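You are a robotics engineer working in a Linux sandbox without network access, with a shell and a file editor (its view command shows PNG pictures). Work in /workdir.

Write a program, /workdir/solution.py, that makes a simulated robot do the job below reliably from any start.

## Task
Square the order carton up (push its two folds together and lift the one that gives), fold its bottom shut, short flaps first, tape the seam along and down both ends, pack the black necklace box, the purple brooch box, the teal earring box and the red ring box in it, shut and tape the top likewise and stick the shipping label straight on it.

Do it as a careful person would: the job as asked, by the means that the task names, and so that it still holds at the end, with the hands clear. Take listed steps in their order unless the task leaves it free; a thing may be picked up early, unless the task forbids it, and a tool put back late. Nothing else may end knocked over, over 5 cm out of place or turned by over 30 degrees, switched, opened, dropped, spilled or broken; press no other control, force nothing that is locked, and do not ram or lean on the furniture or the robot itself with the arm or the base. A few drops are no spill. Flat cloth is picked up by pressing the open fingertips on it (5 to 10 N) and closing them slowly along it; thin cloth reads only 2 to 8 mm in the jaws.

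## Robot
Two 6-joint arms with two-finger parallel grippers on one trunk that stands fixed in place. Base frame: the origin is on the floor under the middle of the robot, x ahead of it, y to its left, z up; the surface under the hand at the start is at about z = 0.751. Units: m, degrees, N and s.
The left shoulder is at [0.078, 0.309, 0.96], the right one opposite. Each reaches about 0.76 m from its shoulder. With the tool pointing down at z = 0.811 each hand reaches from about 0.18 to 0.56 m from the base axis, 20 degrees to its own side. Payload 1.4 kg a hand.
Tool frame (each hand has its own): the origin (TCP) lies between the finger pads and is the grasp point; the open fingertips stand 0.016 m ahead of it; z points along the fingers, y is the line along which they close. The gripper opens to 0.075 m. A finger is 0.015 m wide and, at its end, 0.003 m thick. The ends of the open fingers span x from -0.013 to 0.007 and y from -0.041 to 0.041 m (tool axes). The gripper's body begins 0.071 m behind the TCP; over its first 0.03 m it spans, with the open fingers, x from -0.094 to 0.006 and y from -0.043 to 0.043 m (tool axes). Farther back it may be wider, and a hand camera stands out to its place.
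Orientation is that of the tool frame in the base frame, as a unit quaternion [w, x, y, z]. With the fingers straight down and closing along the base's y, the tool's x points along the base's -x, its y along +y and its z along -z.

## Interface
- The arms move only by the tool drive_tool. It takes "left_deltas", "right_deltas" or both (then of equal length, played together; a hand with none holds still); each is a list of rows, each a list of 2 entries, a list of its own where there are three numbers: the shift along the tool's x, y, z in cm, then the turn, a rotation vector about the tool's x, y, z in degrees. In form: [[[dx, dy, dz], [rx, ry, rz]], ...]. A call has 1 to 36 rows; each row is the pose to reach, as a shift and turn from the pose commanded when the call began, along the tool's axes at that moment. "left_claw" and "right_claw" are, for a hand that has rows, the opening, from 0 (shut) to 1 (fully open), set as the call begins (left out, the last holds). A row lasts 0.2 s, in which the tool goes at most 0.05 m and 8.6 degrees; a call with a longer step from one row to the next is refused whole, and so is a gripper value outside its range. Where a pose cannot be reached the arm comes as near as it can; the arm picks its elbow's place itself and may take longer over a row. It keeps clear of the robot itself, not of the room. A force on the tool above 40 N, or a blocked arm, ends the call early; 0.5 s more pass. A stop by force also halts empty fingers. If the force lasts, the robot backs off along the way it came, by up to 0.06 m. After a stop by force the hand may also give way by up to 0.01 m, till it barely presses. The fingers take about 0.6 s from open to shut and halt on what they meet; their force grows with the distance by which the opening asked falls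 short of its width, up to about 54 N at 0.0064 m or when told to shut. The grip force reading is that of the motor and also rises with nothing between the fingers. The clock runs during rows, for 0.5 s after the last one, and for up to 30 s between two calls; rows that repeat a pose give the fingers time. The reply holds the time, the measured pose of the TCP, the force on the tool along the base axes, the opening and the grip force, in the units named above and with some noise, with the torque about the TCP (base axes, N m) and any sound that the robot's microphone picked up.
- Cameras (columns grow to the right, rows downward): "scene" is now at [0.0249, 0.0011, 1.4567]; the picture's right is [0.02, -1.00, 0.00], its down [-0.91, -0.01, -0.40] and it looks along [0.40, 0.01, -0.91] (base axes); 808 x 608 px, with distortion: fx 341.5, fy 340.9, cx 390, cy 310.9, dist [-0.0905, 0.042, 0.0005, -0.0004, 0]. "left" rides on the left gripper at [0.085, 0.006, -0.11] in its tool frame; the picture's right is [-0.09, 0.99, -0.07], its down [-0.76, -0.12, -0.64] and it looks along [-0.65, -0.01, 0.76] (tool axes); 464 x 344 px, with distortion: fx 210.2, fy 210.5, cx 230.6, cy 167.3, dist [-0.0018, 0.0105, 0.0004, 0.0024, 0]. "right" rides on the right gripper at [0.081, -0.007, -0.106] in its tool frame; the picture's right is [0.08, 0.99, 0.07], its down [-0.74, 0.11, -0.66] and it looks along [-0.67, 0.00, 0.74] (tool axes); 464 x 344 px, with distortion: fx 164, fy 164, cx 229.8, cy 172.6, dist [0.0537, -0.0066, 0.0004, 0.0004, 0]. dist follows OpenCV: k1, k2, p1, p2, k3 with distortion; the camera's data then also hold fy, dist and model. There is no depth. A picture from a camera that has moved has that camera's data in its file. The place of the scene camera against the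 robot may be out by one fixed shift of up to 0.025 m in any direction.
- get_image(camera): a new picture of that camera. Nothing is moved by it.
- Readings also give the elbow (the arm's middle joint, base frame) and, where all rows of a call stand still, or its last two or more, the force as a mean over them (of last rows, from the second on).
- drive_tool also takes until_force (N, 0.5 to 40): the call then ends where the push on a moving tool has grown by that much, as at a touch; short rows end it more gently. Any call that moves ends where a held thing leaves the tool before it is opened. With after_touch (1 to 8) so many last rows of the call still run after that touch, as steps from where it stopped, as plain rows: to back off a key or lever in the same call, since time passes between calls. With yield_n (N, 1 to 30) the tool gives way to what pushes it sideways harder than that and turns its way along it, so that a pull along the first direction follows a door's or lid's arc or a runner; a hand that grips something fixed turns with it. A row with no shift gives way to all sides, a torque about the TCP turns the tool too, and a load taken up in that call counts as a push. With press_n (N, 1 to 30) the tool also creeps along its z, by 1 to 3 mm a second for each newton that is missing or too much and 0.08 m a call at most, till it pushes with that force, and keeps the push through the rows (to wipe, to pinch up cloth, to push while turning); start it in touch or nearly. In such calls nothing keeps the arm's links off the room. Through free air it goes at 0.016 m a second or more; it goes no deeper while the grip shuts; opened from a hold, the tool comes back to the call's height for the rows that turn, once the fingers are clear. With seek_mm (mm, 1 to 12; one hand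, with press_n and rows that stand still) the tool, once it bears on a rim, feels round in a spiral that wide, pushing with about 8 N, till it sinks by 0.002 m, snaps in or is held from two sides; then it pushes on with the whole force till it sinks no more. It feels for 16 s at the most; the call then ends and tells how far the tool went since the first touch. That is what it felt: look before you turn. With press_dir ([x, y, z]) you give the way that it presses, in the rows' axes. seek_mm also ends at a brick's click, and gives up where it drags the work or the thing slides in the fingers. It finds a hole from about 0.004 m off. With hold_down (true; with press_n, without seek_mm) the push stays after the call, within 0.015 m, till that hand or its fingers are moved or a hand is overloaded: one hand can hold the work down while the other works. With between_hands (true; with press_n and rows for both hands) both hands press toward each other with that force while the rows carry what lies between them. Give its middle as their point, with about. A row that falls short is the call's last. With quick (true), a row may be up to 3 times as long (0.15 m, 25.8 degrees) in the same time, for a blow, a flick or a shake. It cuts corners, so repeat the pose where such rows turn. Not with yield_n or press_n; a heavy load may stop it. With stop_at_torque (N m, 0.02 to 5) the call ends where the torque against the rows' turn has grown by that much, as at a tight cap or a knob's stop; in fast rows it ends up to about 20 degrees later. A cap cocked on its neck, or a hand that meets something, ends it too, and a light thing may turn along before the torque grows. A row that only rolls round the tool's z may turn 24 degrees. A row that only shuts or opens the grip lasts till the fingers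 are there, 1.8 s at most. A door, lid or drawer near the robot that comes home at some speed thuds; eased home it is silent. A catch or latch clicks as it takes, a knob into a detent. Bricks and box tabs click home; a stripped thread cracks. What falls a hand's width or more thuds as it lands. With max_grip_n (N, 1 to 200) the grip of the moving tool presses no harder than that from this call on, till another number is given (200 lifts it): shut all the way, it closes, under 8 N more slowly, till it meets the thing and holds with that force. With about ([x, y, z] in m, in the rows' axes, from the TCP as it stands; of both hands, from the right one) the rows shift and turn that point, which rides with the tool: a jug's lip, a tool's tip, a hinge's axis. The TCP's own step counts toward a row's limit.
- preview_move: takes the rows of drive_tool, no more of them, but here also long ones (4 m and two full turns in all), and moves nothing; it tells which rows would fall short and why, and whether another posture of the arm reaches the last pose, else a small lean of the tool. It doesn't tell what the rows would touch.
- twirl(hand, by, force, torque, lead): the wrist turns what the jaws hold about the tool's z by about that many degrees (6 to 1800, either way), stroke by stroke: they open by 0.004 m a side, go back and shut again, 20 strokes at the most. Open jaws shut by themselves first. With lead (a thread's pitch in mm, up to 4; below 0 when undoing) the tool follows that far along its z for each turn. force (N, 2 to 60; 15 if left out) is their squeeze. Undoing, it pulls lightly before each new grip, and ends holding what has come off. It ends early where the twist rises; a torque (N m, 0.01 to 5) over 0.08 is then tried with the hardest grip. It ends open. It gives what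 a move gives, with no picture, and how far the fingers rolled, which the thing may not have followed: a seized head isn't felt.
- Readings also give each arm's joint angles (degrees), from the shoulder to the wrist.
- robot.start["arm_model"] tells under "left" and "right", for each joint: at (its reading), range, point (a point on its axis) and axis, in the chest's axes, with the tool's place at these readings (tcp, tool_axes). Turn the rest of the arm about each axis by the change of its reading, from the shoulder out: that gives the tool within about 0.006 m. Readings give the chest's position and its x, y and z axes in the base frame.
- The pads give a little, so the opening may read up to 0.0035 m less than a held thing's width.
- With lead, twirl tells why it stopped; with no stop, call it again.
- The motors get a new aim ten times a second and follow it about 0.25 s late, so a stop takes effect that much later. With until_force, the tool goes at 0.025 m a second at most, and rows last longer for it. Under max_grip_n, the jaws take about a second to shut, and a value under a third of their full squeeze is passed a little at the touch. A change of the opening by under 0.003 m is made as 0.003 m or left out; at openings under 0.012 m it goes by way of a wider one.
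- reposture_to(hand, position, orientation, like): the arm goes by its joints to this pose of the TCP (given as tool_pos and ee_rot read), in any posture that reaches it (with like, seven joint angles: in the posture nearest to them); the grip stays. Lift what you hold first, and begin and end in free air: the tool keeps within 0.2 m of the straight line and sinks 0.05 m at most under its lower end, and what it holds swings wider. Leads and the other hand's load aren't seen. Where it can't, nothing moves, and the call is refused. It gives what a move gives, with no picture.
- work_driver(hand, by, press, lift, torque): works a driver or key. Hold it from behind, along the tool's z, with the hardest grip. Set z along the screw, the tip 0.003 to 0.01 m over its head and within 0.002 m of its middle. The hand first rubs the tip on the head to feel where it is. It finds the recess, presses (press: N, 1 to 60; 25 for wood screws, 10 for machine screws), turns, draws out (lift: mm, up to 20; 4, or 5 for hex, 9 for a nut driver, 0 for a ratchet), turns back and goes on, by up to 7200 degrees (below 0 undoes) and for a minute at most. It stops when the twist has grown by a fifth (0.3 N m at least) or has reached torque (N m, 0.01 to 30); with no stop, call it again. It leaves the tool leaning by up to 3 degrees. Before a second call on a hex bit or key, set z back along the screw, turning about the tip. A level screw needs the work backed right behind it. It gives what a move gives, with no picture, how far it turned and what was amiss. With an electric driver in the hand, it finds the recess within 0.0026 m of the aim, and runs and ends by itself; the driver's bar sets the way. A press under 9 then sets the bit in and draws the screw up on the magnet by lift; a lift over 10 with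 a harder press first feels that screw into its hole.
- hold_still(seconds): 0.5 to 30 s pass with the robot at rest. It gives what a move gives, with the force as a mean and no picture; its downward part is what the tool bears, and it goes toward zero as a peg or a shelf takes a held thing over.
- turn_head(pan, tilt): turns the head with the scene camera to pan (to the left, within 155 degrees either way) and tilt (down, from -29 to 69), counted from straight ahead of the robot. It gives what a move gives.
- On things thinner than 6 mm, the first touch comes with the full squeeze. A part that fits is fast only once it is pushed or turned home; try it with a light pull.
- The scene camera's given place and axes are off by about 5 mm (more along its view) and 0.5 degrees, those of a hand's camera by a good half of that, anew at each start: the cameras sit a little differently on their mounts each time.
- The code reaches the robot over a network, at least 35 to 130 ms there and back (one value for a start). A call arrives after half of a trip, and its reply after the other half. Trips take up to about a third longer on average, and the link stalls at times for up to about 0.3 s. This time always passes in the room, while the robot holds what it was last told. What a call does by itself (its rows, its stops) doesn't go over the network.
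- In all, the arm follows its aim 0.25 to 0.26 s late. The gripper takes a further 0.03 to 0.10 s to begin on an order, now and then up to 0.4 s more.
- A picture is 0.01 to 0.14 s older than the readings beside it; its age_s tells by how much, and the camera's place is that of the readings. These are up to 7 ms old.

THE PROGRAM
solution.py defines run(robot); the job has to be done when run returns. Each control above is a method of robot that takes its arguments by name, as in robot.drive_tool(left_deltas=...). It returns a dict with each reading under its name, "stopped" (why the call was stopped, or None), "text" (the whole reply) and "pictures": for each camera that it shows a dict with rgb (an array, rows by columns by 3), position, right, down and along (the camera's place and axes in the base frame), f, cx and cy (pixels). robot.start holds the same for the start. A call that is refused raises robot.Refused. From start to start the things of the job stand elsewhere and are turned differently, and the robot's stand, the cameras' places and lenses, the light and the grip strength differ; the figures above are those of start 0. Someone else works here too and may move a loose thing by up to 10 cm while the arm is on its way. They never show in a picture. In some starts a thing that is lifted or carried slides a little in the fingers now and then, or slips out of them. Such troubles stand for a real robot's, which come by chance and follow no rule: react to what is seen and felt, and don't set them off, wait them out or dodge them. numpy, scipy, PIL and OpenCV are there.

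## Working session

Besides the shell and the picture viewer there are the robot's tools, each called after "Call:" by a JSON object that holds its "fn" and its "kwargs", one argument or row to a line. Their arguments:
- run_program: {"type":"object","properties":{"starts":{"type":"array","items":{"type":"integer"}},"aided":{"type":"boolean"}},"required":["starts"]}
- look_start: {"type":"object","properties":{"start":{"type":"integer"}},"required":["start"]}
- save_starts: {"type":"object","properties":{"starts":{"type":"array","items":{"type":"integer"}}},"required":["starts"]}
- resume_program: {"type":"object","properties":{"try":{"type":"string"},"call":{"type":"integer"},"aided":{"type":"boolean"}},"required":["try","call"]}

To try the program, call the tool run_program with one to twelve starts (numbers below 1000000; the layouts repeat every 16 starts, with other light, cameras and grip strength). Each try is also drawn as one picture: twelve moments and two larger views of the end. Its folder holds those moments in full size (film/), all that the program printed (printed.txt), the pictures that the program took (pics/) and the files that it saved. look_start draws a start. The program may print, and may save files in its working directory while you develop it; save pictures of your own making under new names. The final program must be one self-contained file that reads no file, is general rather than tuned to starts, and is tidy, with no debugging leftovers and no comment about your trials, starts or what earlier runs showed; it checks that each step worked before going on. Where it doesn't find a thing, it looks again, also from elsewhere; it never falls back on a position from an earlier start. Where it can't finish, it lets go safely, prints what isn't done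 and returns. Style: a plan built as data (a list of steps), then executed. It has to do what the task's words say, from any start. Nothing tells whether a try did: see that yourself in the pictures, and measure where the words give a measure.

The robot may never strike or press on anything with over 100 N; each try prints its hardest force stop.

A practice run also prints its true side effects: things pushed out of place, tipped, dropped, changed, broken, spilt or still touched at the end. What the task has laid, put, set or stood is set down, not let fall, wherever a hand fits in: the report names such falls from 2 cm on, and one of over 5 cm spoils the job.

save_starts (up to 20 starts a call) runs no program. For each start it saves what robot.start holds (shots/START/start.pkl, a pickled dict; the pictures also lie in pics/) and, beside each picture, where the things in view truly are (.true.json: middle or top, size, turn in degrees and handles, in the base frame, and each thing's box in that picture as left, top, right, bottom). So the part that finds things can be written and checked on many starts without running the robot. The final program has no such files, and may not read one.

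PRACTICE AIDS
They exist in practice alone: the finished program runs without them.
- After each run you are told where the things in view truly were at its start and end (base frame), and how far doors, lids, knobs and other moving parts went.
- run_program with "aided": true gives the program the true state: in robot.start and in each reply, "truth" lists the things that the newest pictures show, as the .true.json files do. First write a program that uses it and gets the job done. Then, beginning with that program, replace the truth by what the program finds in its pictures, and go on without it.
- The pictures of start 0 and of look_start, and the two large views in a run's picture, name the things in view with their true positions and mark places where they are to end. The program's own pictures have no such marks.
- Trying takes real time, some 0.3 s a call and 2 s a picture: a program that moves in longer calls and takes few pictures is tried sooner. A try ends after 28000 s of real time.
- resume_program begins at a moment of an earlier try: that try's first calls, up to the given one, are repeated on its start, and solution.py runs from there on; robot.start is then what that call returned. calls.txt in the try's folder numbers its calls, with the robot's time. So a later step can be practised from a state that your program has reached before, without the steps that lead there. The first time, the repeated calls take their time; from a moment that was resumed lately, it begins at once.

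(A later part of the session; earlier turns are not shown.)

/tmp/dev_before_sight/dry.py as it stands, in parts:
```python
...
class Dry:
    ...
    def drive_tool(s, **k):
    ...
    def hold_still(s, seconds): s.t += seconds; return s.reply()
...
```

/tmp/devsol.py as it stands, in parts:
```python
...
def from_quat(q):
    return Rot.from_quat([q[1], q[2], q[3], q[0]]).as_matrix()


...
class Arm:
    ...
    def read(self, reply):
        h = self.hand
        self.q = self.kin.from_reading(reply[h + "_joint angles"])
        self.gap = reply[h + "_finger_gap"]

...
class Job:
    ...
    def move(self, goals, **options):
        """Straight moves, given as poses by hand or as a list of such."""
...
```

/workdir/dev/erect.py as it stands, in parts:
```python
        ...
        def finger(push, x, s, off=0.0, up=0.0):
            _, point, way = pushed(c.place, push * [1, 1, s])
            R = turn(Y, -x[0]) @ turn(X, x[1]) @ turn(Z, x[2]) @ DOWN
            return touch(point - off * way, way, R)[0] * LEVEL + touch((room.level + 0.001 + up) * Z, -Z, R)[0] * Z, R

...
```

```bash
cd /workdir && sed -n 1622,1715p solution.py; grep -n "def run\|def execute\|def recover\|def let_go\|def carry_out" solution.py; python3 -c "
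from PIL import Image, ImageDraw
fs=['runs/124_start3297/pics/%s_scene.png'%n for n in ('055','060','063','074','077','082')]
m=Image.new('RGB',(3*620,2*480))
for k,f in enumerate(fs):
    i=Image.open(f).convert('RGB').crop((200,120,665,480)).resize((620,480),Image.LANCZOS)
    ImageDraw.Draw(i).text((5,5),f[5:],fill=(255,255,0))
    m.paste(i,((k%3)*620,(k//3)*480))
m.save('v/stop3297.png')
"
```

```text
def pushed(place, push):
    """Where the flat carton (x, y, yaw) gets to, and with it the fingertip that pushes it, and the way of the push.

    A push is: the edge, how far aside from its middle, and how far.
    """
    edge, aside, far = push.T
    first, bend = np.radians(place[..., 2] + 90 * edge), -aside * far / FLAT_GYRATION ** 2
    middle, way = place[..., 0] + 1j * place[..., 1] + far * np.exp(1j * (first + bend / 2)), np.exp(1j * (first + bend))
    finger = middle + way * (1j * aside - np.where(edge % 2, FLAT[1], FLAT[0]) / 2)
    return [np.stack([v.real, v.imag, last], -1) for v, last in ((middle, place[..., 2] + np.degrees(bend)), (finger, 0 * far), (way, 0 * far))]


def gulf(a, b):
    """How far apart two places (x, y, yaw) of the carton are."""
    return np.linalg.norm((a - b) * [1, 1, 0.003], axis=-1)


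def opening_place(job):
    """A place near the flat carton at which it can be opened."""
    c = job.carton

    def cost(place, x, want):
        return opening_cost(job, c.moved(*place), x, want) + 2 * job.crowding(c.moved(*place)) + 12 * gulf(place, c.place)

    place, _ = tune(lambda x: cost(x, OPENING[0], 0.025), [0.435, -0.25, -97], [0.025, 0.06, 11], 5, 30)
    return tune(lambda x: cost(x[:3], x[3:], 0.022), [*place, *OPENING[0]], [0.012, 0.012, 6, *OPENING[1]], 8, 20)[0][:3]


def first_pushes(job, goal):
    """The pushes with which the shortest ways of the flat carton to a goal begin."""
    pushes = np.array([(edge, aside, stroke / (1 + (aside / FLAT_GYRATION) ** 2))
                       for edge, aside, stroke in product(range(4), np.linspace(-0.1, 0.1, 9), (0.018, 0.03, 0.045, 0.07, 0.1))])
    rim = np.array([(edge, aside * FLAT[1 - edge % 2] / 2, 0) for edge, aside in product(range(4), np.linspace(-1, 1, 7)[1:])])

    def space(points):
        return job.room.space(points + job.room.level * Z, "carton")

    places, spent, first, best = np.array([job.carton.place]), np.zeros(1), None, np.full(len(pushes), np.inf)
    for _ in range(4):
        before, push = places.repeat(len(pushes), 0), np.tile(pushes, (len(places), 1))
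        first = np.arange(len(pushes)) if first is None else first.repeat(len(pushes))
        (_, start, way), (places, end, _) = pushed(before, push * LEVEL), pushed(before, push)
        outlines = [pushed(p[:, None], np.tile(rim.T[..., None], len(p)).transpose(1, 2, 0))[1] for p in (places, (before + places) / 2)]
        faults = [0.012 - space(outline).min(1) for outline in outlines] + [0.022 - space(start - 0.015 * way), 0.36 - places[:, 0]]
        faults += [limit for p in (start - 0.015 * way, end) for limit in (0.245 - p[:, 0], p[:, 0] - 0.64)]
        spent = spent.repeat(len(pushes)) + 0.005 + 0.08 * gulf(places, before) + 4 * np.maximum(faults, 0).sum(0)
        score = spent + gulf(places, goal)
        np.minimum.at(best, first, score)
        order = score.argsort()
        keep = order[np.sort(np.unique(np.round(places[order] / [0.015, 0.015, 6]), axis=0, return_index=True)[1])[:40]]
        places, spent, first = places[keep], spent[keep], first[keep]
    return pushes[best.argsort()], np.sort(best)


def place_flat_carton(job):
    """Push the flat carton by its edges till both hands have room at its folds."""
    room, goal = job.room, None
    for _ in range(10):
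        c, blocks = job.carton, room.blocks(["carton", "table"])
        awkward = opening_plan(job)[1] if c.skew < 20 else 0
        if awkward < 1.2:
            return
        if goal is None:
            goal = opening_place(job)
        pushes, scores = first_pushes(job, goal)
        if scores[0] > gulf(goal, c.place) and awkward < 6 or gulf(goal, c.place) < 0.01:
            return

        def finger(push, x, s, off=0.0, up=0.0):
            _, point, way = pushed(c.place, push * [1, 1, s])
            R = turn(Y, -x[0]) @ turn(X, x[1]) @ turn(Z, x[2]) @ DOWN
            return touch(point - off * way, way, R)[0] * LEVEL + touch((room.level + 0.001 + up) * Z, -Z, R)[0] * Z, R

        plans, keys = [], ((0, 0.012, 0.04), (0, 0.012), (0.5,), (1, 0.008))
        for push, score in zip(pushes, scores):
            if len(plans) == 12 or any(plan[0] < score + 0.005 for plan in plans):
                break
            hand = "left" if pushed(c.place, push)[1][1] > -0.02 else "right"
            x, cost = tune(lambda x: sum(room.squeeze({hand: finger(push, x, *key)}, 0, blocks, 0.015) for key in keys),
                           [10, 0, 0], [12, 8, 35], 4, 12)
            plans.append((score + cost / 100, hand, push, x))
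        _, hand, push, x = min(plans, key=lambda plan: plan[0])
        job.go(hand, finger(push, x, 0, 0.012, 0.04), 0)
        check_unmoved(job)
        job.move({hand: [finger(push, x, 0, 0.012)] + [finger(push, x, s) for s in np.linspace(0, 1, 5)]}, step=0.01)
        job.move({hand: [finger(push, x, 1, 0.008), finger(push, x, 1, 0.008, 0.04)]})
        job.expect(c.moved(*pushed(c.place, push)[0]))
        job.park(hand)
        see_carton(job)
    raise Trouble("the flat carton does not get to a free place")


2666:def let_go(job):
2713:def run(robot):
```

View /workdir/v/stop3297.png

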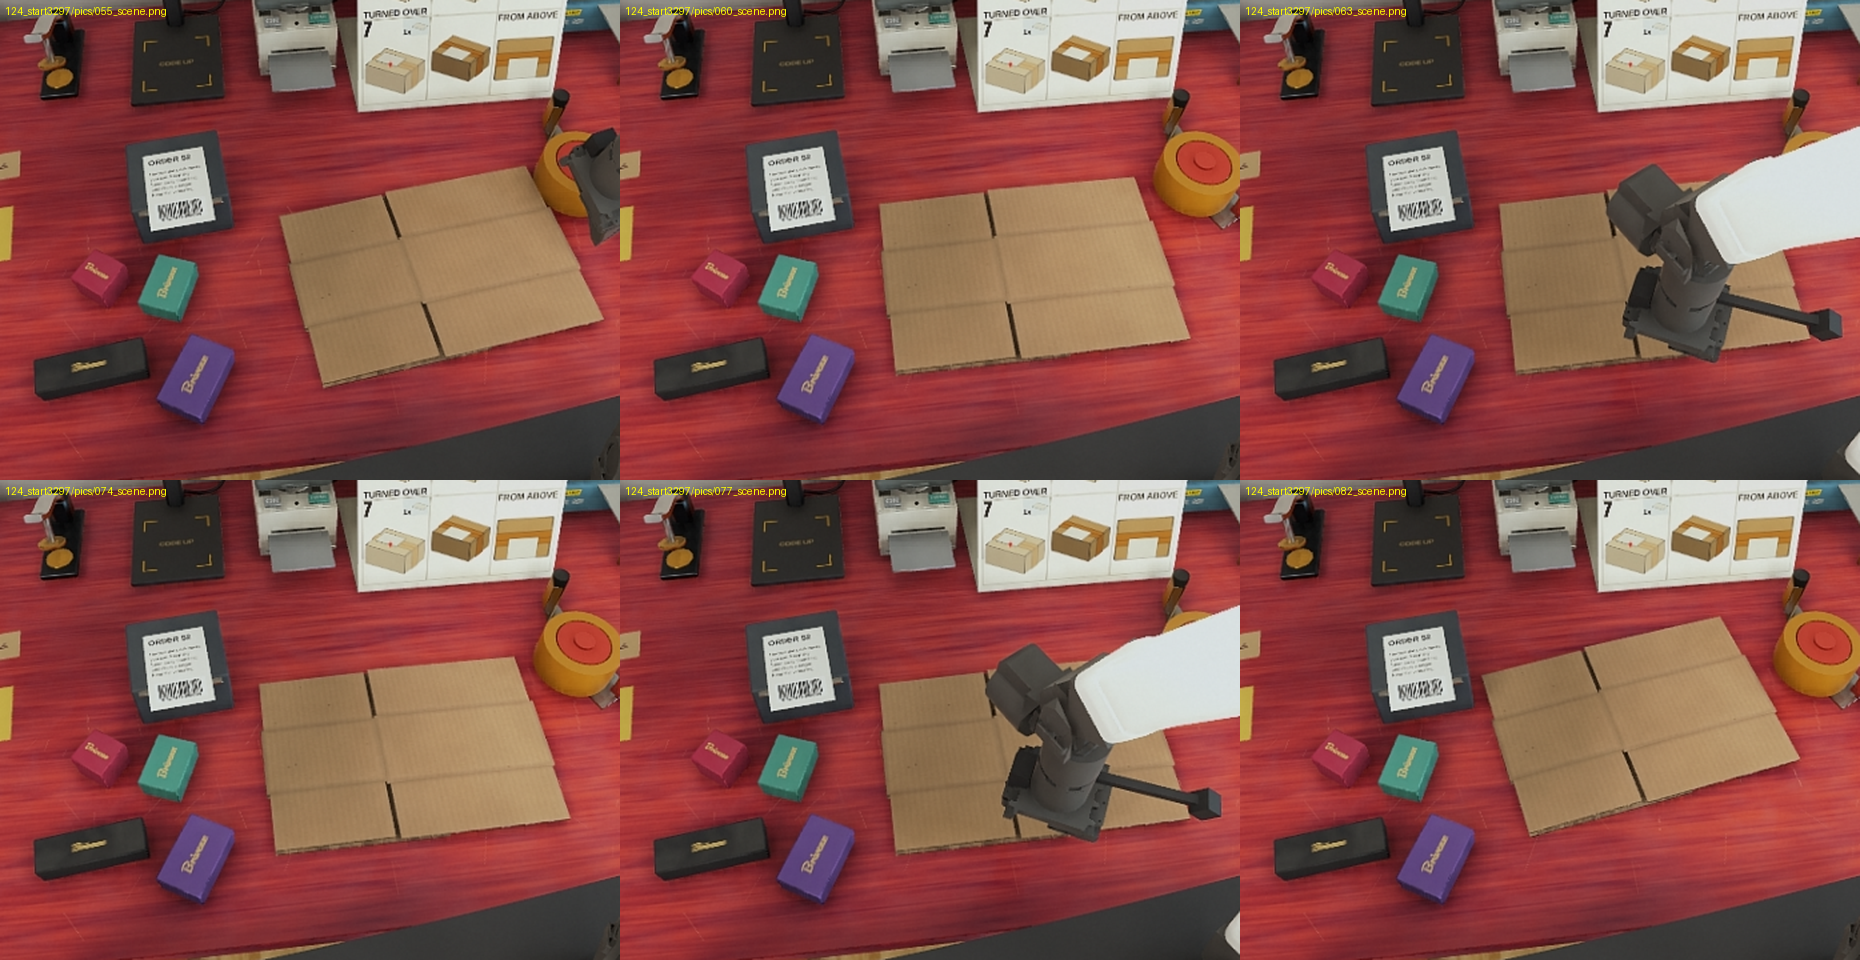

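```bash
cd /workdir && cat > solution.py <<'EOF'
def run(robot):
    print(robot.start["stopped"])
    print(robot.start["text"][:1800])
    print(robot.hold_still(seconds=1)["text"][:900])
EOF
```

```text
(no output)
```

Call:
{"fn": "resume_program", "kwargs": {
  "try": "124_start3297",
  "call": 57
}}

```text
start 3297: the program ran to its end; ended at 64 s after 1 calls; force stops 1, the hardest at 40 N; side effects: none; picture: runs/126_start3297/film.png
truly, at the start (base frame, m): black necklace box middle [0.345, 0.16, 0.76], turned -179.0 degrees; order carton inside top [0.353, -0.194, 0.822], turned -89.0 degrees; purple brooch box middle [0.308, 0.044, 0.762], turned -125.0 degrees; teal earring box middle [0.43, 0.061, 0.761], turned -117.0 degrees; red ring box middle [0.457, 0.141, 0.766], turned -132.0 degrees; shipping label middle [0.533, 0.03, 0.822], turned -90.0 degrees; order carton front bottom flap middle [0.311, -0.195, 0.748], turned to 0.0 degrees (shut 90.0, open 0.0); order carton left bottom flap middle [0.314, -0.162, 0.754], turned to 0.0 degrees (shut 90.0, open 0.0); order carton back bottom flap middle [0.313, -0.34, 0.756], turned to 0.0 degrees (shut 90.0, open 0.0); order carton left wall middle [0.395, -0.161, 0.754], turned to 2.0 degrees (shut 90.0, open 0.0); order carton back wall middle [0.397, -0.339, 0.756], turned to 178.0 degrees (shut 90.0, open 0.0); order carton front top flap middle [0.479, -0.193, 0.748], turned to 0.0 degrees (shut 90.0, open 0.0); order carton left top flap middle [0.475, -0.16, 0.754], turned to 0.0 degrees (shut 90.0, open 0.0); order carton back top flap middle [0.481, -0.337, 0.756], turned to 0.0 degrees (shut 90.0, open 0.0); red tape gun middle [0.447, -0.514, 0.775], turned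 19.0 degrees; flower brooch middle [0.569, 0.436, 0.751], turned 174.0 degrees
truly, at the end (base frame, m): black necklace box middle [0.345, 0.16, 0.76], turned -179.0 degrees; order carton inside top [0.367, -0.153, 0.822], turned -96.0 degrees; purple brooch box middle [0.308, 0.044, 0.762], turned -125.0 degrees; teal earring box middle [0.43, 0.061, 0.761], turned -117.0 degrees; red ring box middle [0.457, 0.141, 0.766], turned -132.0 degrees; shipping label middle [0.533, 0.03, 0.822], turned -90.0 degrees; order carton back bottom flap middle [0.31, -0.293, 0.756], turned to 0.0 degrees (shut 90.0, open 0.0); order carton front bottom flap middle [0.325, -0.149, 0.748], turned to 0.0 degrees (shut 90.0, open 0.0); order carton back wall middle [0.394, -0.302, 0.756], turned to 178.0 degrees (shut 90.0, open 0.0); order carton left bottom flap middle [0.332, -0.117, 0.754], turned to 0.0 degrees (shut 90.0, open 0.0); order carton left wall middle [0.412, -0.125, 0.754], turned to 2.0 degrees (shut 90.0, open 0.0); order carton back top flap middle [0.478, -0.31, 0.756], turned to 0.0 degrees (shut 90.0, open 0.0); order carton front top flap middle [0.493, -0.166, 0.748], turned to 0.0 degrees (shut 90.0, open 0.0); order carton left top flap middle [0.493, -0.133, 0.754], turned to 0.0 degrees (shut 90.0, open 0.0); red tape gun middle [0.447, -0.514, 0.775], turned 19.0 degrees; flower brooch middle [0.569, 0.436, 0.751], turned 174.0 degrees
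truly, parts that move: order carton front bottom flap turns from 90 (shut) to 0 (open) degrees: 0 at the start, 0 to 0 on the way, 0 at the end; order carton left bottom flap turns from 90 (shut) to 0 (open) degrees: 0 at the start, 0 to 0 on the way, 0 at the end; order carton back bottom flap turns from 90 (shut) to 0 (open) degrees: 0 at the start, 0 to 0 on the way, 0 at the end; order carton left wall turns from 90 (shut) to 0 (open) degrees: 2 at the start, 2 to 2 on the way, 2 at the end; order carton back wall turns from 90 (shut) to 0 (open) degrees: 178 at the start, 178 to 178 on the way, 178 at the end; order carton front top flap turns from 90 (shut) to 0 (open) degrees: 0 at the start, 0 to 0 on the way, 0 at the end; order carton left top flap turns from 90 (shut) to 0 (open) degrees: 0 at the start, 0 to 0 on the way, 0 at the end; order carton back top flap turns from 90 (shut) to 0 (open) degrees: 0 at the start, 0 to 0 on the way, 0 at the end
stopped in row 6 (right hand): the force on the tool passed its limit at 40 N (the readings are from after the stop); the commanded pose is now the measured one
clock: 62.8
left_tool_pos: [0.3236, 0.4192, 1.0174]
left_ee_rot: [0.125, -0.221, 0.967, 0.028]
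left_wrist_force: [-0.5, 0.5, -0.8]
left_torque: [0.01, 0.01, 0.01]
left_finger_gap: 0.0749
left_grasp_force: 0.0
left_joint angles: [-24.4, 0.3, 0.0, 95.1, 70.0, 90.2, 1.3]
left_elbow: [0.079, 0.3089, 1.224]
right_tool_pos: [0.2601, -0.2448, 0.7621]
right_ee_rot: [0.009, -0.49, 0.872, -0.009]
right_wrist_force: [0.5, 0.0, 0.7]
right_torque: [-0.05, 0.0, -0.03]
right_finger_gap: 0.0
right_grasp_force: 0.1
right_joint angles: [23.2, 16.9, 0.0, 143.2, 18.7, 90.9, -35.5]
right_elbow: [0.149, -0.2621, 1.213]
right joints allow a turn about the tool's z of: [170.0, -70.0]
chest position: [-0.0, -0.0, 0.9601]
chest axes: [[1.0, 0.0, 0.0], [0.0, 1.0, 0.0], [0.0, 0.0, 1.0]]
head pan, tilt: [-12.0, 58.1]
stops so far: 1, the hardest at 40 N
stopped in row 6 (right hand): the force on the tool passed its limit at 40 N (the readings are from after the stop); the commanded pose is now the measured one
clock: 64.3
left_tool_pos: [0.3236, 0.4193, 1.0174]
left_ee_rot: [0.125, -0.22, 0.967, 0.027]
left_wrist_force: [-0.4, 0.8, -1.1]
left_mean force: [-0.02, 0.28, 0.03]
left_torque: [-0.05, 0.02, -0.02]
left_finger_gap: 0.0749
left_grasp_force: 0.0
left_joint angles: [-24.4, 0.3, 0.0, 95.1, 69.9, 90.2, 1.3]
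left_elbow: [0.079, 0.3089, 1.224]
right_tool_pos: [0.2601, -0.2448, 0.7621]
right_ee_rot: [0.01, -0.49, 0.872, -0.009]
right_wrist_force: [0.8, 0.0, 0.4]
right_mean force: [0.33, 0.0, 0.34]
right_torque: [-0.03, 0.0, -0.04]
right_finger_gap: 0.0
right_grasp_force: 0.0
right_joint angles: [23.2, 16.9, 0.0, 143.2, 18.7, 90.9, -35.5]
right_elbow: [0.149, -0.2621, 1.213]
chest position: [-0.0, -0.0, 0.9601]
chest axes: [[1.0, 0.0, 0.0], [0.0, 1.0, 0.0], [0.0, 0.0, 1.0]]
head pan, tilt: [-12.0, 58.1]
stops so far: 1, the hardest at 40 N
```

```bash
cd /workdir && cp dev/final_120.txt solution.py && cmp solution.py runs/124_start3297/solution.py && echo restored; sed -n 2660,2721p solution.py
```

```text
restored
    Step("stick the shipping label on it", [take_label, stick_label], is_labelled),
    Step("leave the tape gun as it lay", [look_again, partial(right_gun, until=is_gun_home)], is_gun_home),
]
TRIES = 7


def let_go(job):
    """After trouble: take the hands off everything and set down what they still hold."""
    room, mishaps = job.room, (Trouble, job.rig.robot.Refused)
    job.rig.take(job.rig.robot.hold_still(seconds=0.5))
    for hand in ("right", "left"):
        arm = job.arm[hand]
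        if arm.gap < 0.008 and room.carried.get(hand, "label") != "label":
            job.fallen.add(room.carried[hand])
            room.drop(hand)
        if job.is_parked(hand):
            continue
        with suppress(*mishaps):
            job.bear(**{hand: NONE})
            if hand not in room.carried:
                job.jaws(hand, arm.gap + 0.015, max_grip_n=200)
        with suppress(*mishaps):
            arm.at, up = TIP, raised(arm.aim, 0.05)
            job.rig.swing({hand: up if arm.margin(up) > 0 else arm.want + LIFT}, step=0.02)
    for hand, name in list(room.carried.items()):
        if name == "gun":
            put_gun_back(job)
        elif name in BOXES:
            set_box_down(job, hand)
    with suppress(*mishaps):
        job.park("right")
    job.park()


def attempt(job, step):
    """Do a step. After trouble, let go, look how things stand and go on from there."""
    job.troubles = []
    while len(job.troubles) < TRIES:
        try:
            if job.troubles:
                let_go(job)
                look_again(job)
                if step.worked(job):
                    return True
            for action in step.actions:
                action(job)
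            check(step.worked(job), "the pictures do not show it done")
            return True
        except (Trouble, job.rig.robot.Refused) as trouble:
            job.troubles.append(str(trouble))
    return False


def run(robot):
    job = Job(robot)
    for k, step in enumerate(PLAN):
        if not attempt(job, step):
            with suppress(Trouble, robot.Refused):
                let_go(job)
            print(f"Given up, because {job.troubles[-1]}. Not done: {'; '.join(later.what for later in PLAN[k:])}.")
            return
    print("The order is packed, taped and labelled.")
```

```bash
cd /workdir && cat > solution.py <<'EOF'
import numpy as np
from scipy.spatial.transform import Rotation as Ro
def run(robot):
    r = robot.hold_still(seconds=0.5)
    w, x, y, z = r["right_ee_rot"]
    R = Ro.from_quat([x, y, z, w]).as_matrix()
    def go(tag, d, n):
        r = robot.drive_tool(right_deltas=[[(100 * R.T @ np.array(d) * (k + 1) / n).tolist(), [0, 0, 0]] for k in range(n)])
        print(tag, r["right_tool_pos"], r["right_wrist_force"], r["stopped"])
        return r
    print("start", r["right_tool_pos"], r["right_wrist_force"])
    go("down", [0, 0, -0.02], 2)
    go("out", [0.01, 0, 0], 2)
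    go("in", [-0.01, 0, 0], 2)
    go("down", [0, 0, -0.01], 2)
    for _ in range(7):
        if go("down", [0, 0, -0.002], 2)["stopped"]:
            break
    go("up", [0, 0, 0.04], 4)
EOF
```

```text
(no output)
```

Call:
{"fn": "resume_program", "kwargs": {
  "try": "124_start3297",
  "call": 56
}}

```text
start 3297: the program ran to its end; ended at 74 s after 13 calls; force stops 0; side effects: none; picture: runs/127_start3297/film.png
truly, at the start (base frame, m): black necklace box middle [0.345, 0.16, 0.76], turned -179.0 degrees; order carton inside top [0.353, -0.194, 0.822], turned -89.0 degrees; purple brooch box middle [0.308, 0.044, 0.762], turned -125.0 degrees; teal earring box middle [0.43, 0.061, 0.761], turned -117.0 degrees; red ring box middle [0.457, 0.141, 0.766], turned -132.0 degrees; shipping label middle [0.533, 0.03, 0.822], turned -90.0 degrees; order carton front bottom flap middle [0.311, -0.195, 0.748], turned to 0.0 degrees (shut 90.0, open 0.0); order carton left bottom flap middle [0.314, -0.162, 0.754], turned to 0.0 degrees (shut 90.0, open 0.0); order carton back bottom flap middle [0.313, -0.34, 0.756], turned to 0.0 degrees (shut 90.0, open 0.0); order carton left wall middle [0.395, -0.161, 0.754], turned to 2.0 degrees (shut 90.0, open 0.0); order carton back wall middle [0.397, -0.339, 0.756], turned to 178.0 degrees (shut 90.0, open 0.0); order carton front top flap middle [0.479, -0.193, 0.748], turned to 0.0 degrees (shut 90.0, open 0.0); order carton left top flap middle [0.475, -0.16, 0.754], turned to 0.0 degrees (shut 90.0, open 0.0); order carton back top flap middle [0.481, -0.337, 0.756], turned to 0.0 degrees (shut 90.0, open 0.0); red tape gun middle [0.447, -0.514, 0.775], turned 19.0 degrees; flower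 brooch middle [0.569, 0.436, 0.751], turned 174.0 degrees
truly, at the end (base frame, m): black necklace box middle [0.345, 0.16, 0.76], turned -179.0 degrees; order carton inside top [0.367, -0.153, 0.822], turned -96.0 degrees; purple brooch box middle [0.308, 0.044, 0.762], turned -125.0 degrees; teal earring box middle [0.43, 0.061, 0.761], turned -117.0 degrees; red ring box middle [0.457, 0.141, 0.766], turned -132.0 degrees; shipping label middle [0.533, 0.03, 0.822], turned -90.0 degrees; order carton back bottom flap middle [0.31, -0.293, 0.756], turned to 0.0 degrees (shut 90.0, open 0.0); order carton front bottom flap middle [0.325, -0.149, 0.748], turned to 0.0 degrees (shut 90.0, open 0.0); order carton back wall middle [0.394, -0.302, 0.756], turned to 178.0 degrees (shut 90.0, open 0.0); order carton left bottom flap middle [0.332, -0.117, 0.754], turned to 0.0 degrees (shut 90.0, open 0.0); order carton left wall middle [0.412, -0.125, 0.754], turned to 2.0 degrees (shut 90.0, open 0.0); order carton back top flap middle [0.478, -0.31, 0.756], turned to 0.0 degrees (shut 90.0, open 0.0); order carton front top flap middle [0.493, -0.166, 0.748], turned to 0.0 degrees (shut 90.0, open 0.0); order carton left top flap middle [0.493, -0.133, 0.754], turned to 0.0 degrees (shut 90.0, open 0.0); red tape gun middle [0.447, -0.514, 0.775], turned 19.0 degrees; flower brooch middle [0.569, 0.436, 0.751], turned 174.0 degrees
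truly, parts that move: order carton front bottom flap turns from 90 (shut) to 0 (open) degrees: 0 at the start, 0 to 0 on the way, 0 at the end; order carton left bottom flap turns from 90 (shut) to 0 (open) degrees: 0 at the start, 0 to 0 on the way, 0 at the end; order carton back bottom flap turns from 90 (shut) to 0 (open) degrees: 0 at the start, 0 to 0 on the way, 0 at the end; order carton left wall turns from 90 (shut) to 0 (open) degrees: 2 at the start, 2 to 2 on the way, 2 at the end; order carton back wall turns from 90 (shut) to 0 (open) degrees: 178 at the start, 178 to 178 on the way, 178 at the end; order carton front top flap turns from 90 (shut) to 0 (open) degrees: 0 at the start, 0 to 0 on the way, 0 at the end; order carton left top flap turns from 90 (shut) to 0 (open) degrees: 0 at the start, 0 to 0 on the way, 0 at the end; order carton back top flap turns from 90 (shut) to 0 (open) degrees: 0 at the start, 0 to 0 on the way, 0 at the end
start [0.2588, -0.2446, 0.7987] [1.3, -0.2, 1.7]
down [0.2593, -0.2442, 0.7792] [0.8, -0.3, 4.0] None
out [0.2651, -0.2443, 0.777] [-3.4, -0.6, 1.1] None
in [0.2561, -0.247, 0.7744] [2.9, 0.0, -2.1] None
down [0.2591, -0.2453, 0.7691] [3.2, -0.1, 1.0] None
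down [0.2581, -0.2456, 0.7665] [0.7, -1.4, 2.4] None
down [0.259, -0.2453, 0.7645] [0.3, -1.9, 2.9] None
down [0.2583, -0.2457, 0.7622] [-0.6, -1.3, 1.8] None
down [0.2584, -0.2459, 0.7618] [0.2, 0.1, 3.6] None
down [0.2586, -0.2454, 0.7614] [-1.6, -1.3, 8.8] None
down [0.2586, -0.2455, 0.7614] [-2.1, -0.8, 10.5] None
down [0.2586, -0.2455, 0.7612] [-2.8, -0.6, 13.6] None
up [0.2541, -0.2476, 0.79] [1.2, -0.4, -3.8] None
```

```bash
cd /workdir && cp dev/final_120.txt solution.py && cmp solution.py runs/124_start3297/solution.py && cmp solution.py runs/120_start2069/solution.py && echo restored
```

```text
restored
```

```bash
cd /workdir && sed -n 330,375p solution.py; sed -n 1716,1750p solution.py; grep -n "level" solution.py | sed -n 1,80p | cut -c1-190; cat final.sh; grep -n "finger(push, x, 0, 0.012)" dev/*.py
```

```text
    def line(self, goals, step=0.025, claws=None, rest=0, spin=7.5, push=None, **options):
        """Straight moves through lists of poses; the hands pass their k-th poses together.

        push gives the force that a hand exerts at each pose, or at the last one.
        """
        goals = {h: g if isinstance(g, list) else [g] for h, g in goals.items()}
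        legs = max(len(g) for g in goals.values())
        goals = {h: [self.arm[h].aim] + g + g[-1:] * (legs - len(g)) for h, g in goals.items()}
        rows = [max(1, *(math.ceil(max(d / step, a / spin) - 0.05) for d, a in (apart(*g[k:k + 2]) for g in goals.values())))
                for k in range(legs)]
        marks = [(k, (i + 1) / n) for k, n in enumerate(rows) for i in range(n)] + [(legs - 1, 1.0)] * rest
        paths = {h: [self.arm[h].joints(blend(g[k], g[k + 1], s)) for k, s in marks] for h, g in goals.items()}
        pushes = {}
        for h, force in (push or {}).items():
            if isinstance(force, list):
                force = [self.arm[h].push] + force
                pushes[h] = [force[k] + s * (force[k + 1] - force[k]) for k, s in marks]
            else:
                pushes[h] = list(np.linspace(self.arm[h].push, force, len(marks) + 1)[1:])
        return self.play(paths, claws, pushes, **options)

    def swing(self, goals, claws=None, step=0.05, spin=16):
        """Moves through free air that are straight in the joints; goals are poses or joint angles."""
        goals = {h: g if isinstance(g, list) else [g] for h, g in goals.items()}
        paths = {h: [self.arm[h].want] for h in goals}
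        for k in range(max(len(g) for g in goals.values())):
            to = {h: g[min(k, len(g) - 1)] for h, g in goals.items()}
            to = {h: self.arm[h].joints(g) if isinstance(g, tuple) else g for h, g in to.items()}
            n = 1
            for h in goals:
                poses = [self.arm[h].kin.pose(q) for q in np.linspace(paths[h][-1], to[h], 7)]
                n = max(n, *(math.ceil(6 * max(d / step, a / spin)) for d, a in map(apart, poses, poses[1:])))
            for h in goals:
                paths[h] += list(np.linspace(paths[h][-1], to[h], n + 1)[1:])
        return self.play({h: path[1:] for h, path in paths.items()}, claws)

    def settle(self, *hands, within=0.0012, tries=2):
        """In free air, take out what sticking joints have left of the last move."""
        for _ in range(tries):
            poses = {}
            for h in hands:
                arm = self.arm[h]
                miss = arm.want + arm.PLAY * arm.way - arm.q
                if np.linalg.norm(arm.kin.pose(arm.q + miss)[0] - arm.kin.pose(arm.q)[0]) > within:
                    lag, lead = arm.lag(arm.q), arm.kin.joints(*arm.sent) - arm.q
def open_carton(job):
    """Push the two folds together and lift the one that gives."""
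    c = job.carton
    if c.skew > 20:
        return
    x, _ = opening_plan(job)
    u, start, hard = c.R[:, 0], max(0, c.skew - 3), 14 + 3 * job.troubles.count(STILL_FLAT)
    amiss = dict.fromkeys(HANDS, NONE)

    def hands(*state):
        return {h: (p + amiss[h], R) for h, (p, R) in opening_hands(c, x, *state).items()}

    def lift(angles, step, stop, down, push, **options):
        job.move([hands(a) for a in angles], step=step, push={"left": stop * u - down * Z, "right": push}, **options)

    job.go("left", hands(start, 0.005, 0.05)["left"], 0)
    job.go("right", hands(start, 0.013, 0.05)["right"], 0)
    check_unmoved(job)
    job.move({"left": hands(start, 0.003, 0.012)["left"], "right": hands(start, 0.013, 0.015)["right"]}, step=0.015)
    job.move({"left": hands(start)["left"], "right": hands(start, 0.013)["right"]}, step=0.005, push={"left": -6 * Z})
    lift([start], 0.005, 0, 6, NONE, rest=1)
    lift([start], 0.005, 5, 6, -7 * u, rest=4)
    amiss.update({h: np.clip((arm.pose[0] - arm.aim[0]) @ u * 0.7, -0.01, 0.01) * u for h, arm in job.arm.items()})
    lift([start + 4.7], 0.002, hard, 6, -(hard + 3) * u)
    lift([start + 9.5], 0.003, hard, 6, -(hard + 3) * u)
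    lift([start + 15, start + 20], 0.006, 7, 3, -8 * u)
    lift(np.linspace(start + 25, 40, 4), 0.013, 4, 0, -4 * u - Z)
    lift(np.linspace(45, OPENED, 9), 0.012, 2.5, 0, -2.5 * u - Z)
    lift(np.linspace(OPENED, AJAR, 12), 0.008, 0, 0, NONE)
    job.move([hands(AJAR, 0.01), hands(AJAR, 0.01, 0.04)])
    job.expect(c.sheared(AJAR))
    job.park()
    check(see_carton(job).skew > 20, STILL_FLAT)


457:    def on_level(self, pixels, z):
696:    """The points near the robot crowd at two levels: the table's and, a centimetre higher, the flat carton's."""
697:    def crowd(levels):
698:        return np.exp(-0.5 * ((z[:, None] - levels) / 0.0012) ** 2).sum(0)
701:    levels = np.arange(0.725, 0.775, 0.0002)
702:    rough = levels[(2 * crowd(levels) + crowd(levels + 0.01) - crowd(levels - 0.01)).argmax()]
703:    return levels[(crowd(levels) * (np.abs(levels - rough) < 0.004)).argmax()]
815:    def __init__(self, rig, level):
816:        self.rig, self.level = rig, level
817:        self.things = {"table": [block([0.9, 0, level - 0.1], np.eye(3), [1.6, 3, 0.2])],
831:        before = ((back[:3] - points * LEVEL - self.level * Z) @ normal - back[12]) / np.hypot(*normal[:2])
832:        edge = np.where(points[..., 2] < self.level + 0.015, TABLE_DEPTH + 0.025 - before, 1)
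1108:    """Axes of a hand that points down and, by some degrees, along a level direction."""
1335:    screened = hidden(view.p, view.on_level(np.indices(table.shape[::-1]).T, centre[2]).reshape(-1, 3), screens).reshape(table.shape)
1344:def find_flat_carton(view, level):
1351:    _, p, R = scan(view, WORK - 0.2 * Y + (level + 0.008) * Z, 0.4, range(0, 180, 3), score, 0.2, 0.005)[0]
1424:                yield look_down_on(job, hand, near * LEVEL + job.room.level * Z)
1451:    return find_box(view, name, size, near * LEVEL + job.room.level * Z, reach, barred)
1462:        score, gun = find_gun(job.view, job.things["gun"].p * LEVEL + job.room.level * Z, 0.11)
1492:    floor = job.room.level * Z
1510:    near = WORK + [0.12, 0.06, job.room.level + FEEDER[2]]
1558:    job.expect(job.note("carton", see(job, "flat carton", lambda view: find_flat_carton(view, room.level), 0.42, WORK - 0.2 * Y)))
1659:        return job.room.space(points + job.room.level * Z, "carton")
1695:            return touch(point - off * way, way, R)[0] * LEVEL + touch((room.level + 0.001 + up) * Z, -Z, R)[0] * Z, R
1758:        end = Carton([x[4], x[5], room.level + DEPTH / 2 + FLAP], turn(Z, x[6]), c.skew)
1763:            return raised(pose, max(0, room.level + 0.04 - pose[0][2] - (load @ pose[1][2]).min()))
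1848:        K, foot = turn(Z, x[12] * k) @ c.R, np.r_[c.p[:2], room.level]
1852:        down = [x[13], x[14], room.level + np.interp(s, [2, 2.1], [0.03, 0])] + turn(Z, x[12]) @ c.R @ arc
1873:    job.expect(Carton([*over.p[:2], room.level + DEPTH / 2 + CARD / 2], over.R @ turn(Y, 180), 90, [[0] * 4, [90] * 4]))
2186:        return [(np.r_[spot - R[:2] @ job.held.p, room.level + 0.04 - (room.load["right"] @ R[2]).min()], R) for R in turns]
2189:        cramped = max(0, 2 - 20 * room.space(np.r_[spot, room.level][None], "gun")[0])
2464:    needed = Block([*FOR_SQUARING[:2], job.room.level], turn(Z, FOR_SQUARING[2]), [LENGTH, WIDTH, DEPTH]).blocks()
2476:    score, box = find_box(view, name, job.things[name].size, job.carton.p * LEVEL + (job.room.level + 2 * CARD + up) * Z, LENGTH / 2)
2566:    """The left hand's pose with its lower fingertip at a point. However askew it grips, the label's short edges stay level."""
#!/bin/sh
# builds the final, self-contained solution.py (and a copy final_solution.py)
cd /workdir/dev
cat head.txt kin.py rig.py cam.py calib.py room.py job.py sight_things.py sight_gun.py sight_carton.py see.py erect.py flaps.py tape.py pack.py label.py main.py \
 | grep -v "^ *\(log(\|note_seen(\|after_call(\|after_look(\|rig\.debug = \|p, R = right.pose; d = \)" > ../solution.py
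python3 - <<'EOP'
s = open('/workdir/solution.py').read()
for a, b in (("""        model = start.get("arm_model")
        self.want = self.kin.from_reading(model[hand]["at"]) if model else self.q
""", """        self.want = self.kin.from_reading(start["arm_model"][hand]["at"])
"""), (' if h in robot.start.get("pictures", ())}', '}')):
    assert a in s
    s = s.replace(a, b)
open('/workdir/solution.py', 'w').write(s)
EOP
cd ..; cp solution.py /workdir/dev/final_solution.txt
python3 - <<'EOP'
import ast, builtins, re
src = open('/workdir/solution.py').read(); tree = ast.parse(src)
stored = {n.id for n in ast.walk(tree) if isinstance(n, ast.Name) and not isinstance(n.ctx, ast.Load)} | {n.name for n in ast.walk(tree) if isinstance(n, (ast.FunctionDef, ast.ClassDef, ast.ExceptHandler))} | {n.arg for n in ast.walk(tree) if isinstance(n, ast.arg)} | {(a.asname or a.name) for n in ast.walk(tree) if isinstance(n, (ast.Import, ast.ImportFrom)) for a in n.names}
loaded = {n.id for n in ast.walk(tree) if isinstance(n, ast.Name) and isinstance(n.ctx, ast.Load)}
attrs = {n.attr for n in ast.walk(tree) if isinstance(n, ast.Attribute) and isinstance(n.ctx, ast.Load)}
print('undefined', loaded - stored - set(dir(builtins)))
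print('unused', stored - loaded - attrs - {'_', 'run', '__init__', None}, {n.attr for n in ast.walk(tree) if isinstance(n, ast.Attribute)} - attrs)
for f in ast.walk(tree):
    if isinstance(f, ast.FunctionDef):
        s = {n.id for n in ast.walk(f) if isinstance(n, ast.Name) and isinstance(n.ctx, ast.Store)} | {a.arg for a in f.args.args}
        u = s - {n.id for n in ast.walk(f) if isinstance(n, ast.Name) and isinstance(n.ctx, ast.Load)} - {'_', 'self'}
        if u: print('  unused in', f.name, u)
print(len(src.split('\n')), 'lines; longest', max(map(len, src.split('\n'))))
EOP
dev/erect.py:136:        job.move({hand: [finger(push, x, 0, 0.012)] + [finger(push, x, s) for s in np.linspace(0, 1, 5)]}, step=0.01)
```

```bash
cd /workdir && python3 - <<'EOF'
p='dev/erect.py'; s=open(p).read()
a="""        job.move({hand: [finger(push, x, 0, 0.012)] + [finger(push, x, s) for s in np.linspace(0, 1, 5)]}, step=0.01)
"""
b="""        landing = [finger(push, x, 0, 0.012, up) for up in (0.009, 0.006, 0.003, 0)]
        job.move({hand: landing + [finger(push, x, s) for s in np.linspace(0, 1, 5)]}, step=0.01)
"""
assert s.count(a)==1
open(p,'w').write(s.replace(a,b))
EOF
./final.sh && python3 -m py_compile solution.py && diff dev/final_120.txt solution.py; cp solution.py dev/final_128.txt; ls runs | grep -c -E "start(4001|4017|4034|4051|4068|4085|4102|4119|4136|4155|4173|4190)$"
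```

```text
undefined set()
unused set() set()
2723 lines; longest 148
1708c1708,1709
<         job.move({hand: [finger(push, x, 0, 0.012)] + [finger(push, x, s) for s in np.linspace(0, 1, 5)]}, step=0.01)
---
>         landing = [finger(push, x, 0, 0.012, up) for up in (0.009, 0.006, 0.003, 0)]
>         job.move({hand: landing + [finger(push, x, s) for s in np.linspace(0, 1, 5)]}, step=0.01)
0
```

Call:
{"fn": "run_program", "kwargs": {
  "starts": [4001,4017,4034,4051,4068,4085,4102,4119,4136,4155,4173,4190]
}}

```text
start 4001: the program ran to its end; ended at 818 s after 481 calls; force stops 0; side effects: none; picture: runs/128_start4001/film.png
truly, at the start (base frame, m): order carton middle [0.395, -0.194, 0.748], turned -89.0 degrees; black necklace box middle [0.345, 0.16, 0.76], turned -179.0 degrees; order carton inside top [0.353, -0.194, 0.822], turned -89.0 degrees; purple brooch box middle [0.308, 0.044, 0.762], turned -125.0 degrees; teal earring box middle [0.43, 0.061, 0.761], turned -117.0 degrees; red ring box middle [0.457, 0.141, 0.766], turned -132.0 degrees; shipping label middle [0.533, 0.03, 0.822], turned -90.0 degrees; order carton left bottom flap middle [0.314, -0.162, 0.754], turned to 0.0 degrees (shut 90.0, open 0.0); order carton front bottom flap middle [0.311, -0.195, 0.748], turned to 0.0 degrees (shut 90.0, open 0.0); order carton left wall middle [0.395, -0.161, 0.754], turned to 2.0 degrees (shut 90.0, open 0.0); order carton back bottom flap middle [0.313, -0.34, 0.756], turned to 0.0 degrees (shut 90.0, open 0.0); order carton back wall middle [0.397, -0.339, 0.756], turned to 178.0 degrees (shut 90.0, open 0.0); order carton left top flap middle [0.475, -0.16, 0.754], turned to 0.0 degrees (shut 90.0, open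 0.0); order carton front top flap middle [0.479, -0.193, 0.748], turned to 0.0 degrees (shut 90.0, open 0.0); order carton back top flap middle [0.481, -0.337, 0.756], turned to 0.0 degrees (shut 90.0, open 0.0); flower brooch middle [0.569, 0.436, 0.751], turned 174.0 degrees
truly, at the end (base frame, m): order carton middle [0.407, -0.268, 0.795], turned 135.0 degrees; red ring box middle [0.497, -0.275, 0.773], turned 45.0 degrees; shipping label middle [0.445, -0.235, 0.844], turned -136.0 degrees; red tape gun middle [0.452, -0.512, 0.775], turned 19.0 degrees; order carton front top flap middle [0.433, -0.242, 0.842], turned to 90.3 degrees (shut 90.0, open 0.0); flower brooch middle [0.569, 0.436, 0.751], turned 174.0 degrees; order slip middle [0.569, 0.321, 0.747], turned -91.0 degrees; order carton left top flap middle [0.505, -0.264, 0.839], turned to 90.0 degrees (shut 90.0, open 0.0); bead bracelet middle [0.599, 0.534, 0.753]; order carton left wall middle [0.532, -0.289, 0.795], turned to 87.3 degrees (shut 90.0, open 0.0); order carton right top flap middle [0.409, -0.163, 0.839], turned to 90.0 degrees (shut 90.0, open 0.0); order carton back top flap middle [0.481, -0.185, 0.843], turned to 90.3 degrees (shut 90.0, open 0.0); bracelet sleeve middle [0.506, -0.763, 0.752], turned -96.0 degrees; order carton right wall middle [0.382, -0.138, 0.795], turned to 87.3 degrees (shut 90.0, open 0.0); gift box lid middle [0.698, 0.419, 0.773], turned 177.0 degrees
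truly, parts that move: order carton left bottom flap turns from 90 (shut) to 0 (open) degrees: 0 at the start, 0 to 163.3 on the way, 89.8 at the end; order carton front bottom flap turns from 90 (shut) to 0 (open) degrees: 0 at the start, -6.2 to 90.4 on the way, 90.1 at the end; order carton left wall turns from 90 (shut) to 0 (open) degrees: 2 at the start, 2 to 135 on the way, 87.3 at the end; order carton back bottom flap turns from 90 (shut) to 0 (open) degrees: 0 at the start, -13 to 90.3 on the way, 90.1 at the end; order carton back wall turns from 90 (shut) to 0 (open) degrees: 178 at the start, 45 to 178 on the way, 92.7 at the end; order carton left top flap turns from 90 (shut) to 0 (open) degrees: 0 at the start, 0 to 128.6 on the way, 90 at the end; order carton front top flap turns from 90 (shut) to 0 (open) degrees: 0 at the start, -1 to 90.4 on the way, 90.3 at the end; order carton back top flap turns from 90 (shut) to 0 (open) degrees: 0 at the start, -3.3 to 90.3 on the way, 90.3 at the end
The order is packed, taped and labelled.

start 4017: the program ran to its end; ended at 871 s after 491 calls; force stops 0; side effects: none; picture: runs/128_start4017/film.png
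truly, at the start (base frame, m): order carton middle [0.395, -0.194, 0.748], turned -89.0 degrees; black necklace box middle [0.345, 0.16, 0.76], turned -179.0 degrees; order carton inside top [0.353, -0.194, 0.822], turned -89.0 degrees; purple brooch box middle [0.308, 0.044, 0.762], turned -125.0 degrees; teal earring box middle [0.43, 0.061, 0.761], turned -117.0 degrees; red ring box middle [0.457, 0.141, 0.766], turned -132.0 degrees; shipping label middle [0.533, 0.03, 0.822], turned -90.0 degrees; order carton left bottom flap middle [0.314, -0.162, 0.754], turned to 0.0 degrees (shut 90.0, open 0.0); order carton left wall middle [0.395, -0.161, 0.754], turned to 2.0 degrees (shut 90.0, open 0.0); order carton front bottom flap middle [0.311, -0.195, 0.748], turned to 0.0 degrees (shut 90.0, open 0.0); order carton left top flap middle [0.475, -0.16, 0.754], turned to 0.0 degrees (shut 90.0, open 0.0); order carton front top flap middle [0.479, -0.193, 0.748], turned to 0.0 degrees (shut 90.0, open 0.0); order carton back bottom flap middle [0.313, -0.34, 0.756], turned to 0.0 degrees (shut 90.0, open 0.0); order carton back wall middle [0.397, -0.339, 0.756], turned to 178.0 degrees (shut 90.0, open 0.0); order carton back top flap middle [0.481, -0.337, 0.756], turned to 0.0 degrees (shut 90.0, open 0.0); label feeder middle [0.559, 0.03, 0.784], turned -90.0 degrees
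truly, at the end (base frame, m): order carton middle [0.4, -0.263, 0.795], turned 133.0 degrees; order carton inside top [0.454, -0.212, 0.753], turned 133.0 degrees; red ring box middle [0.488, -0.271, 0.773], turned 42.0 degrees; shipping label middle [0.434, -0.23, 0.844], turned -137.0 degrees; red tape gun middle [0.451, -0.513, 0.775], turned 24.0 degrees; order carton front top flap middle [0.427, -0.238, 0.843], turned to 90.3 degrees (shut 90.0, open 0.0); flower brooch middle [0.569, 0.436, 0.751], turned 174.0 degrees; order slip middle [0.569, 0.321, 0.747], turned -91.0 degrees; order carton left top flap middle [0.5, -0.262, 0.839], turned to 90.0 degrees (shut 90.0, open 0.0); bead bracelet middle [0.599, 0.534, 0.753]; order carton left wall middle [0.526, -0.288, 0.795], turned to 88.6 degrees (shut 90.0, open 0.0); order carton front bottom flap middle [0.427, -0.238, 0.748], turned to 90.0 degrees (shut 90.0, open 0.0); order carton right top flap middle [0.406, -0.159, 0.839], turned to 90.0 degrees (shut 90.0, open 0.0); order carton back top flap middle [0.479, -0.184, 0.843], turned to 90.3 degrees (shut 90.0, open 0.0); bracelet sleeve middle [0.506, -0.763, 0.752], turned -96.0 degrees; gift box lid middle [0.698, 0.419, 0.773], turned 177.0 degrees
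truly, parts that move: order carton left bottom flap turns from 90 (shut) to 0 (open) degrees: 0 at the start, -0.1 to 162.6 on the way, 89.8 at the end; order carton left wall turns from 90 (shut) to 0 (open) degrees: 2 at the start, 2 to 135 on the way, 88.6 at the end; order carton front bottom flap turns from 90 (shut) to 0 (open) degrees: 0 at the start, -3.1 to 90.4 on the way, 90 at the end; order carton left top flap turns from 90 (shut) to 0 (open) degrees: 0 at the start, -0.9 to 128.6 on the way, 90 at the end; order carton front top flap turns from 90 (shut) to 0 (open) degrees: 0 at the start, -0.6 to 90.3 on the way, 90.3 at the end; order carton back bottom flap turns from 90 (shut) to 0 (open) degrees: 0 at the start, -21.2 to 90.4 on the way, 90 at the end; order carton back wall turns from 90 (shut) to 0 (open) degrees: 178 at the start, 45 to 178 on the way, 91.4 at the end; order carton back top flap turns from 90 (shut) to 0 (open) degrees: 0 at the start, -2.9 to 90.3 on the way, 90.3 at the end
The order is packed, taped and labelled.

start 4034: the program ran to its end; ended at 342 s after 204 calls; force stops 0; side effects: none; picture: runs/128_start4034/film.png
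truly, at the start (base frame, m): order carton middle [0.402, -0.263, 0.756], turned -14.0 degrees; black necklace box middle [0.342, 0.07, 0.769], turned -110.0 degrees; order carton inside top [0.392, -0.304, 0.83], turned -14.0 degrees; purple brooch box middle [0.332, -0.028, 0.771], turned 73.0 degrees; teal earring box middle [0.425, -0.071, 0.77], turned -86.0 degrees; red ring box middle [0.472, 0.055, 0.775], turned -76.0 degrees; shipping label middle [0.575, -0.05, 0.83], turned -101.0 degrees; order carton left bottom flap middle [0.351, -0.333, 0.762], turned to 0.0 degrees (shut 90.0, open 0.0); order carton left wall middle [0.37, -0.255, 0.762], turned to 2.0 degrees (shut 90.0, open 0.0); order carton front bottom flap middle [0.382, -0.344, 0.756], turned to 0.0 degrees (shut 90.0, open 0.0); order carton left top flap middle [0.389, -0.176, 0.762], turned to 0.0 degrees (shut 90.0, open 0.0); order carton front top flap middle [0.422, -0.181, 0.756], turned to 0.0 degrees (shut 90.0, open 0.0); flower brooch middle [0.556, 0.351, 0.76], turned 176.0 degrees; bead bracelet middle [0.583, 0.449, 0.761]; order slip middle [0.557, 0.23, 0.755], turned -62.0 degrees; order carton back bottom flap middle [0.522, -0.379, 0.765], turned to 0.0 degrees (shut 90.0, open 0.0)
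truly, at the end (base frame, m): order carton middle [0.33, -0.217, 0.875], turned -107.0 degrees; black necklace box middle [0.342, 0.07, 0.769], turned -110.0 degrees; order carton inside top [0.4, -0.239, 0.918], turned -107.0 degrees; purple brooch box middle [0.37, 0.201, 0.771], turned 90.0 degrees; teal earring box middle [0.391, 0.287, 0.77], turned -95.0 degrees; red ring box middle [0.472, 0.055, 0.775], turned -76.0 degrees; shipping label middle [0.575, -0.05, 0.83], turned -101.0 degrees; order carton right bottom flap middle [0.371, -0.332, 0.956], turned to 1.3 degrees (shut 90.0, open 0.0); order carton right wall middle [0.371, -0.333, 0.875], turned to 96.6 degrees (shut 90.0, open 0.0); order carton front bottom flap middle [0.33, -0.217, 0.96], turned to 0.2 degrees (shut 90.0, open 0.0); order carton right top flap middle [0.371, -0.332, 0.795], turned to 1.1 degrees (shut 90.0, open 0.0); red tape gun middle [0.427, -0.609, 0.784], turned 11.0 degrees; order carton back bottom flap middle [0.479, -0.246, 0.959], turned to -6.1 degrees (shut 90.0, open 0.0); flower brooch middle [0.556, 0.351, 0.76], turned 176.0 degrees; order carton back wall middle [0.475, -0.245, 0.875], turned to 83.4 degrees (shut 90.0, open 0.0); bead bracelet middle [0.583, 0.449, 0.761]
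truly, parts that move: order carton left bottom flap turns from 90 (shut) to 0 (open) degrees: 0 at the start, -0.2 to 3.5 on the way, 1.5 at the end; order carton left wall turns from 90 (shut) to 0 (open) degrees: 2 at the start, 2 to 135 on the way, 96.6 at the end; order carton front bottom flap turns from 90 (shut) to 0 (open) degrees: 0 at the start, 0 to 0.4 on the way, 0.2 at the end; order carton left top flap turns from 90 (shut) to 0 (open) degrees: 0 at the start, -0.7 to 0 on the way, -0.7 at the end; order carton front top flap turns from 90 (shut) to 0 (open) degrees: 0 at the start, 0 to 2.3 on the way, 0.6 at the end; order carton back bottom flap turns from 90 (shut) to 0 (open) degrees: 0 at the start, -25.2 to 0.1 on the way, -6.1 at the end; order carton back top flap turns from 90 (shut) to 0 (open) degrees: 0 at the start, -1.3 to 0.5 on the way, 0.1 at the end; order carton back wall turns from 90 (shut) to 0 (open) degrees: 178 at the start, 45 to 178 on the way, 83.4 at the end
Given up, because the carton is not to be seen. Not done: square the carton up; shut and tape its bottom; turn it over; pack the black necklace box; pack the purple brooch box; pack the teal earring box; pack the red ring box; shut and tape its top; stick the shipping label on it; leave the tape gun as it lay.

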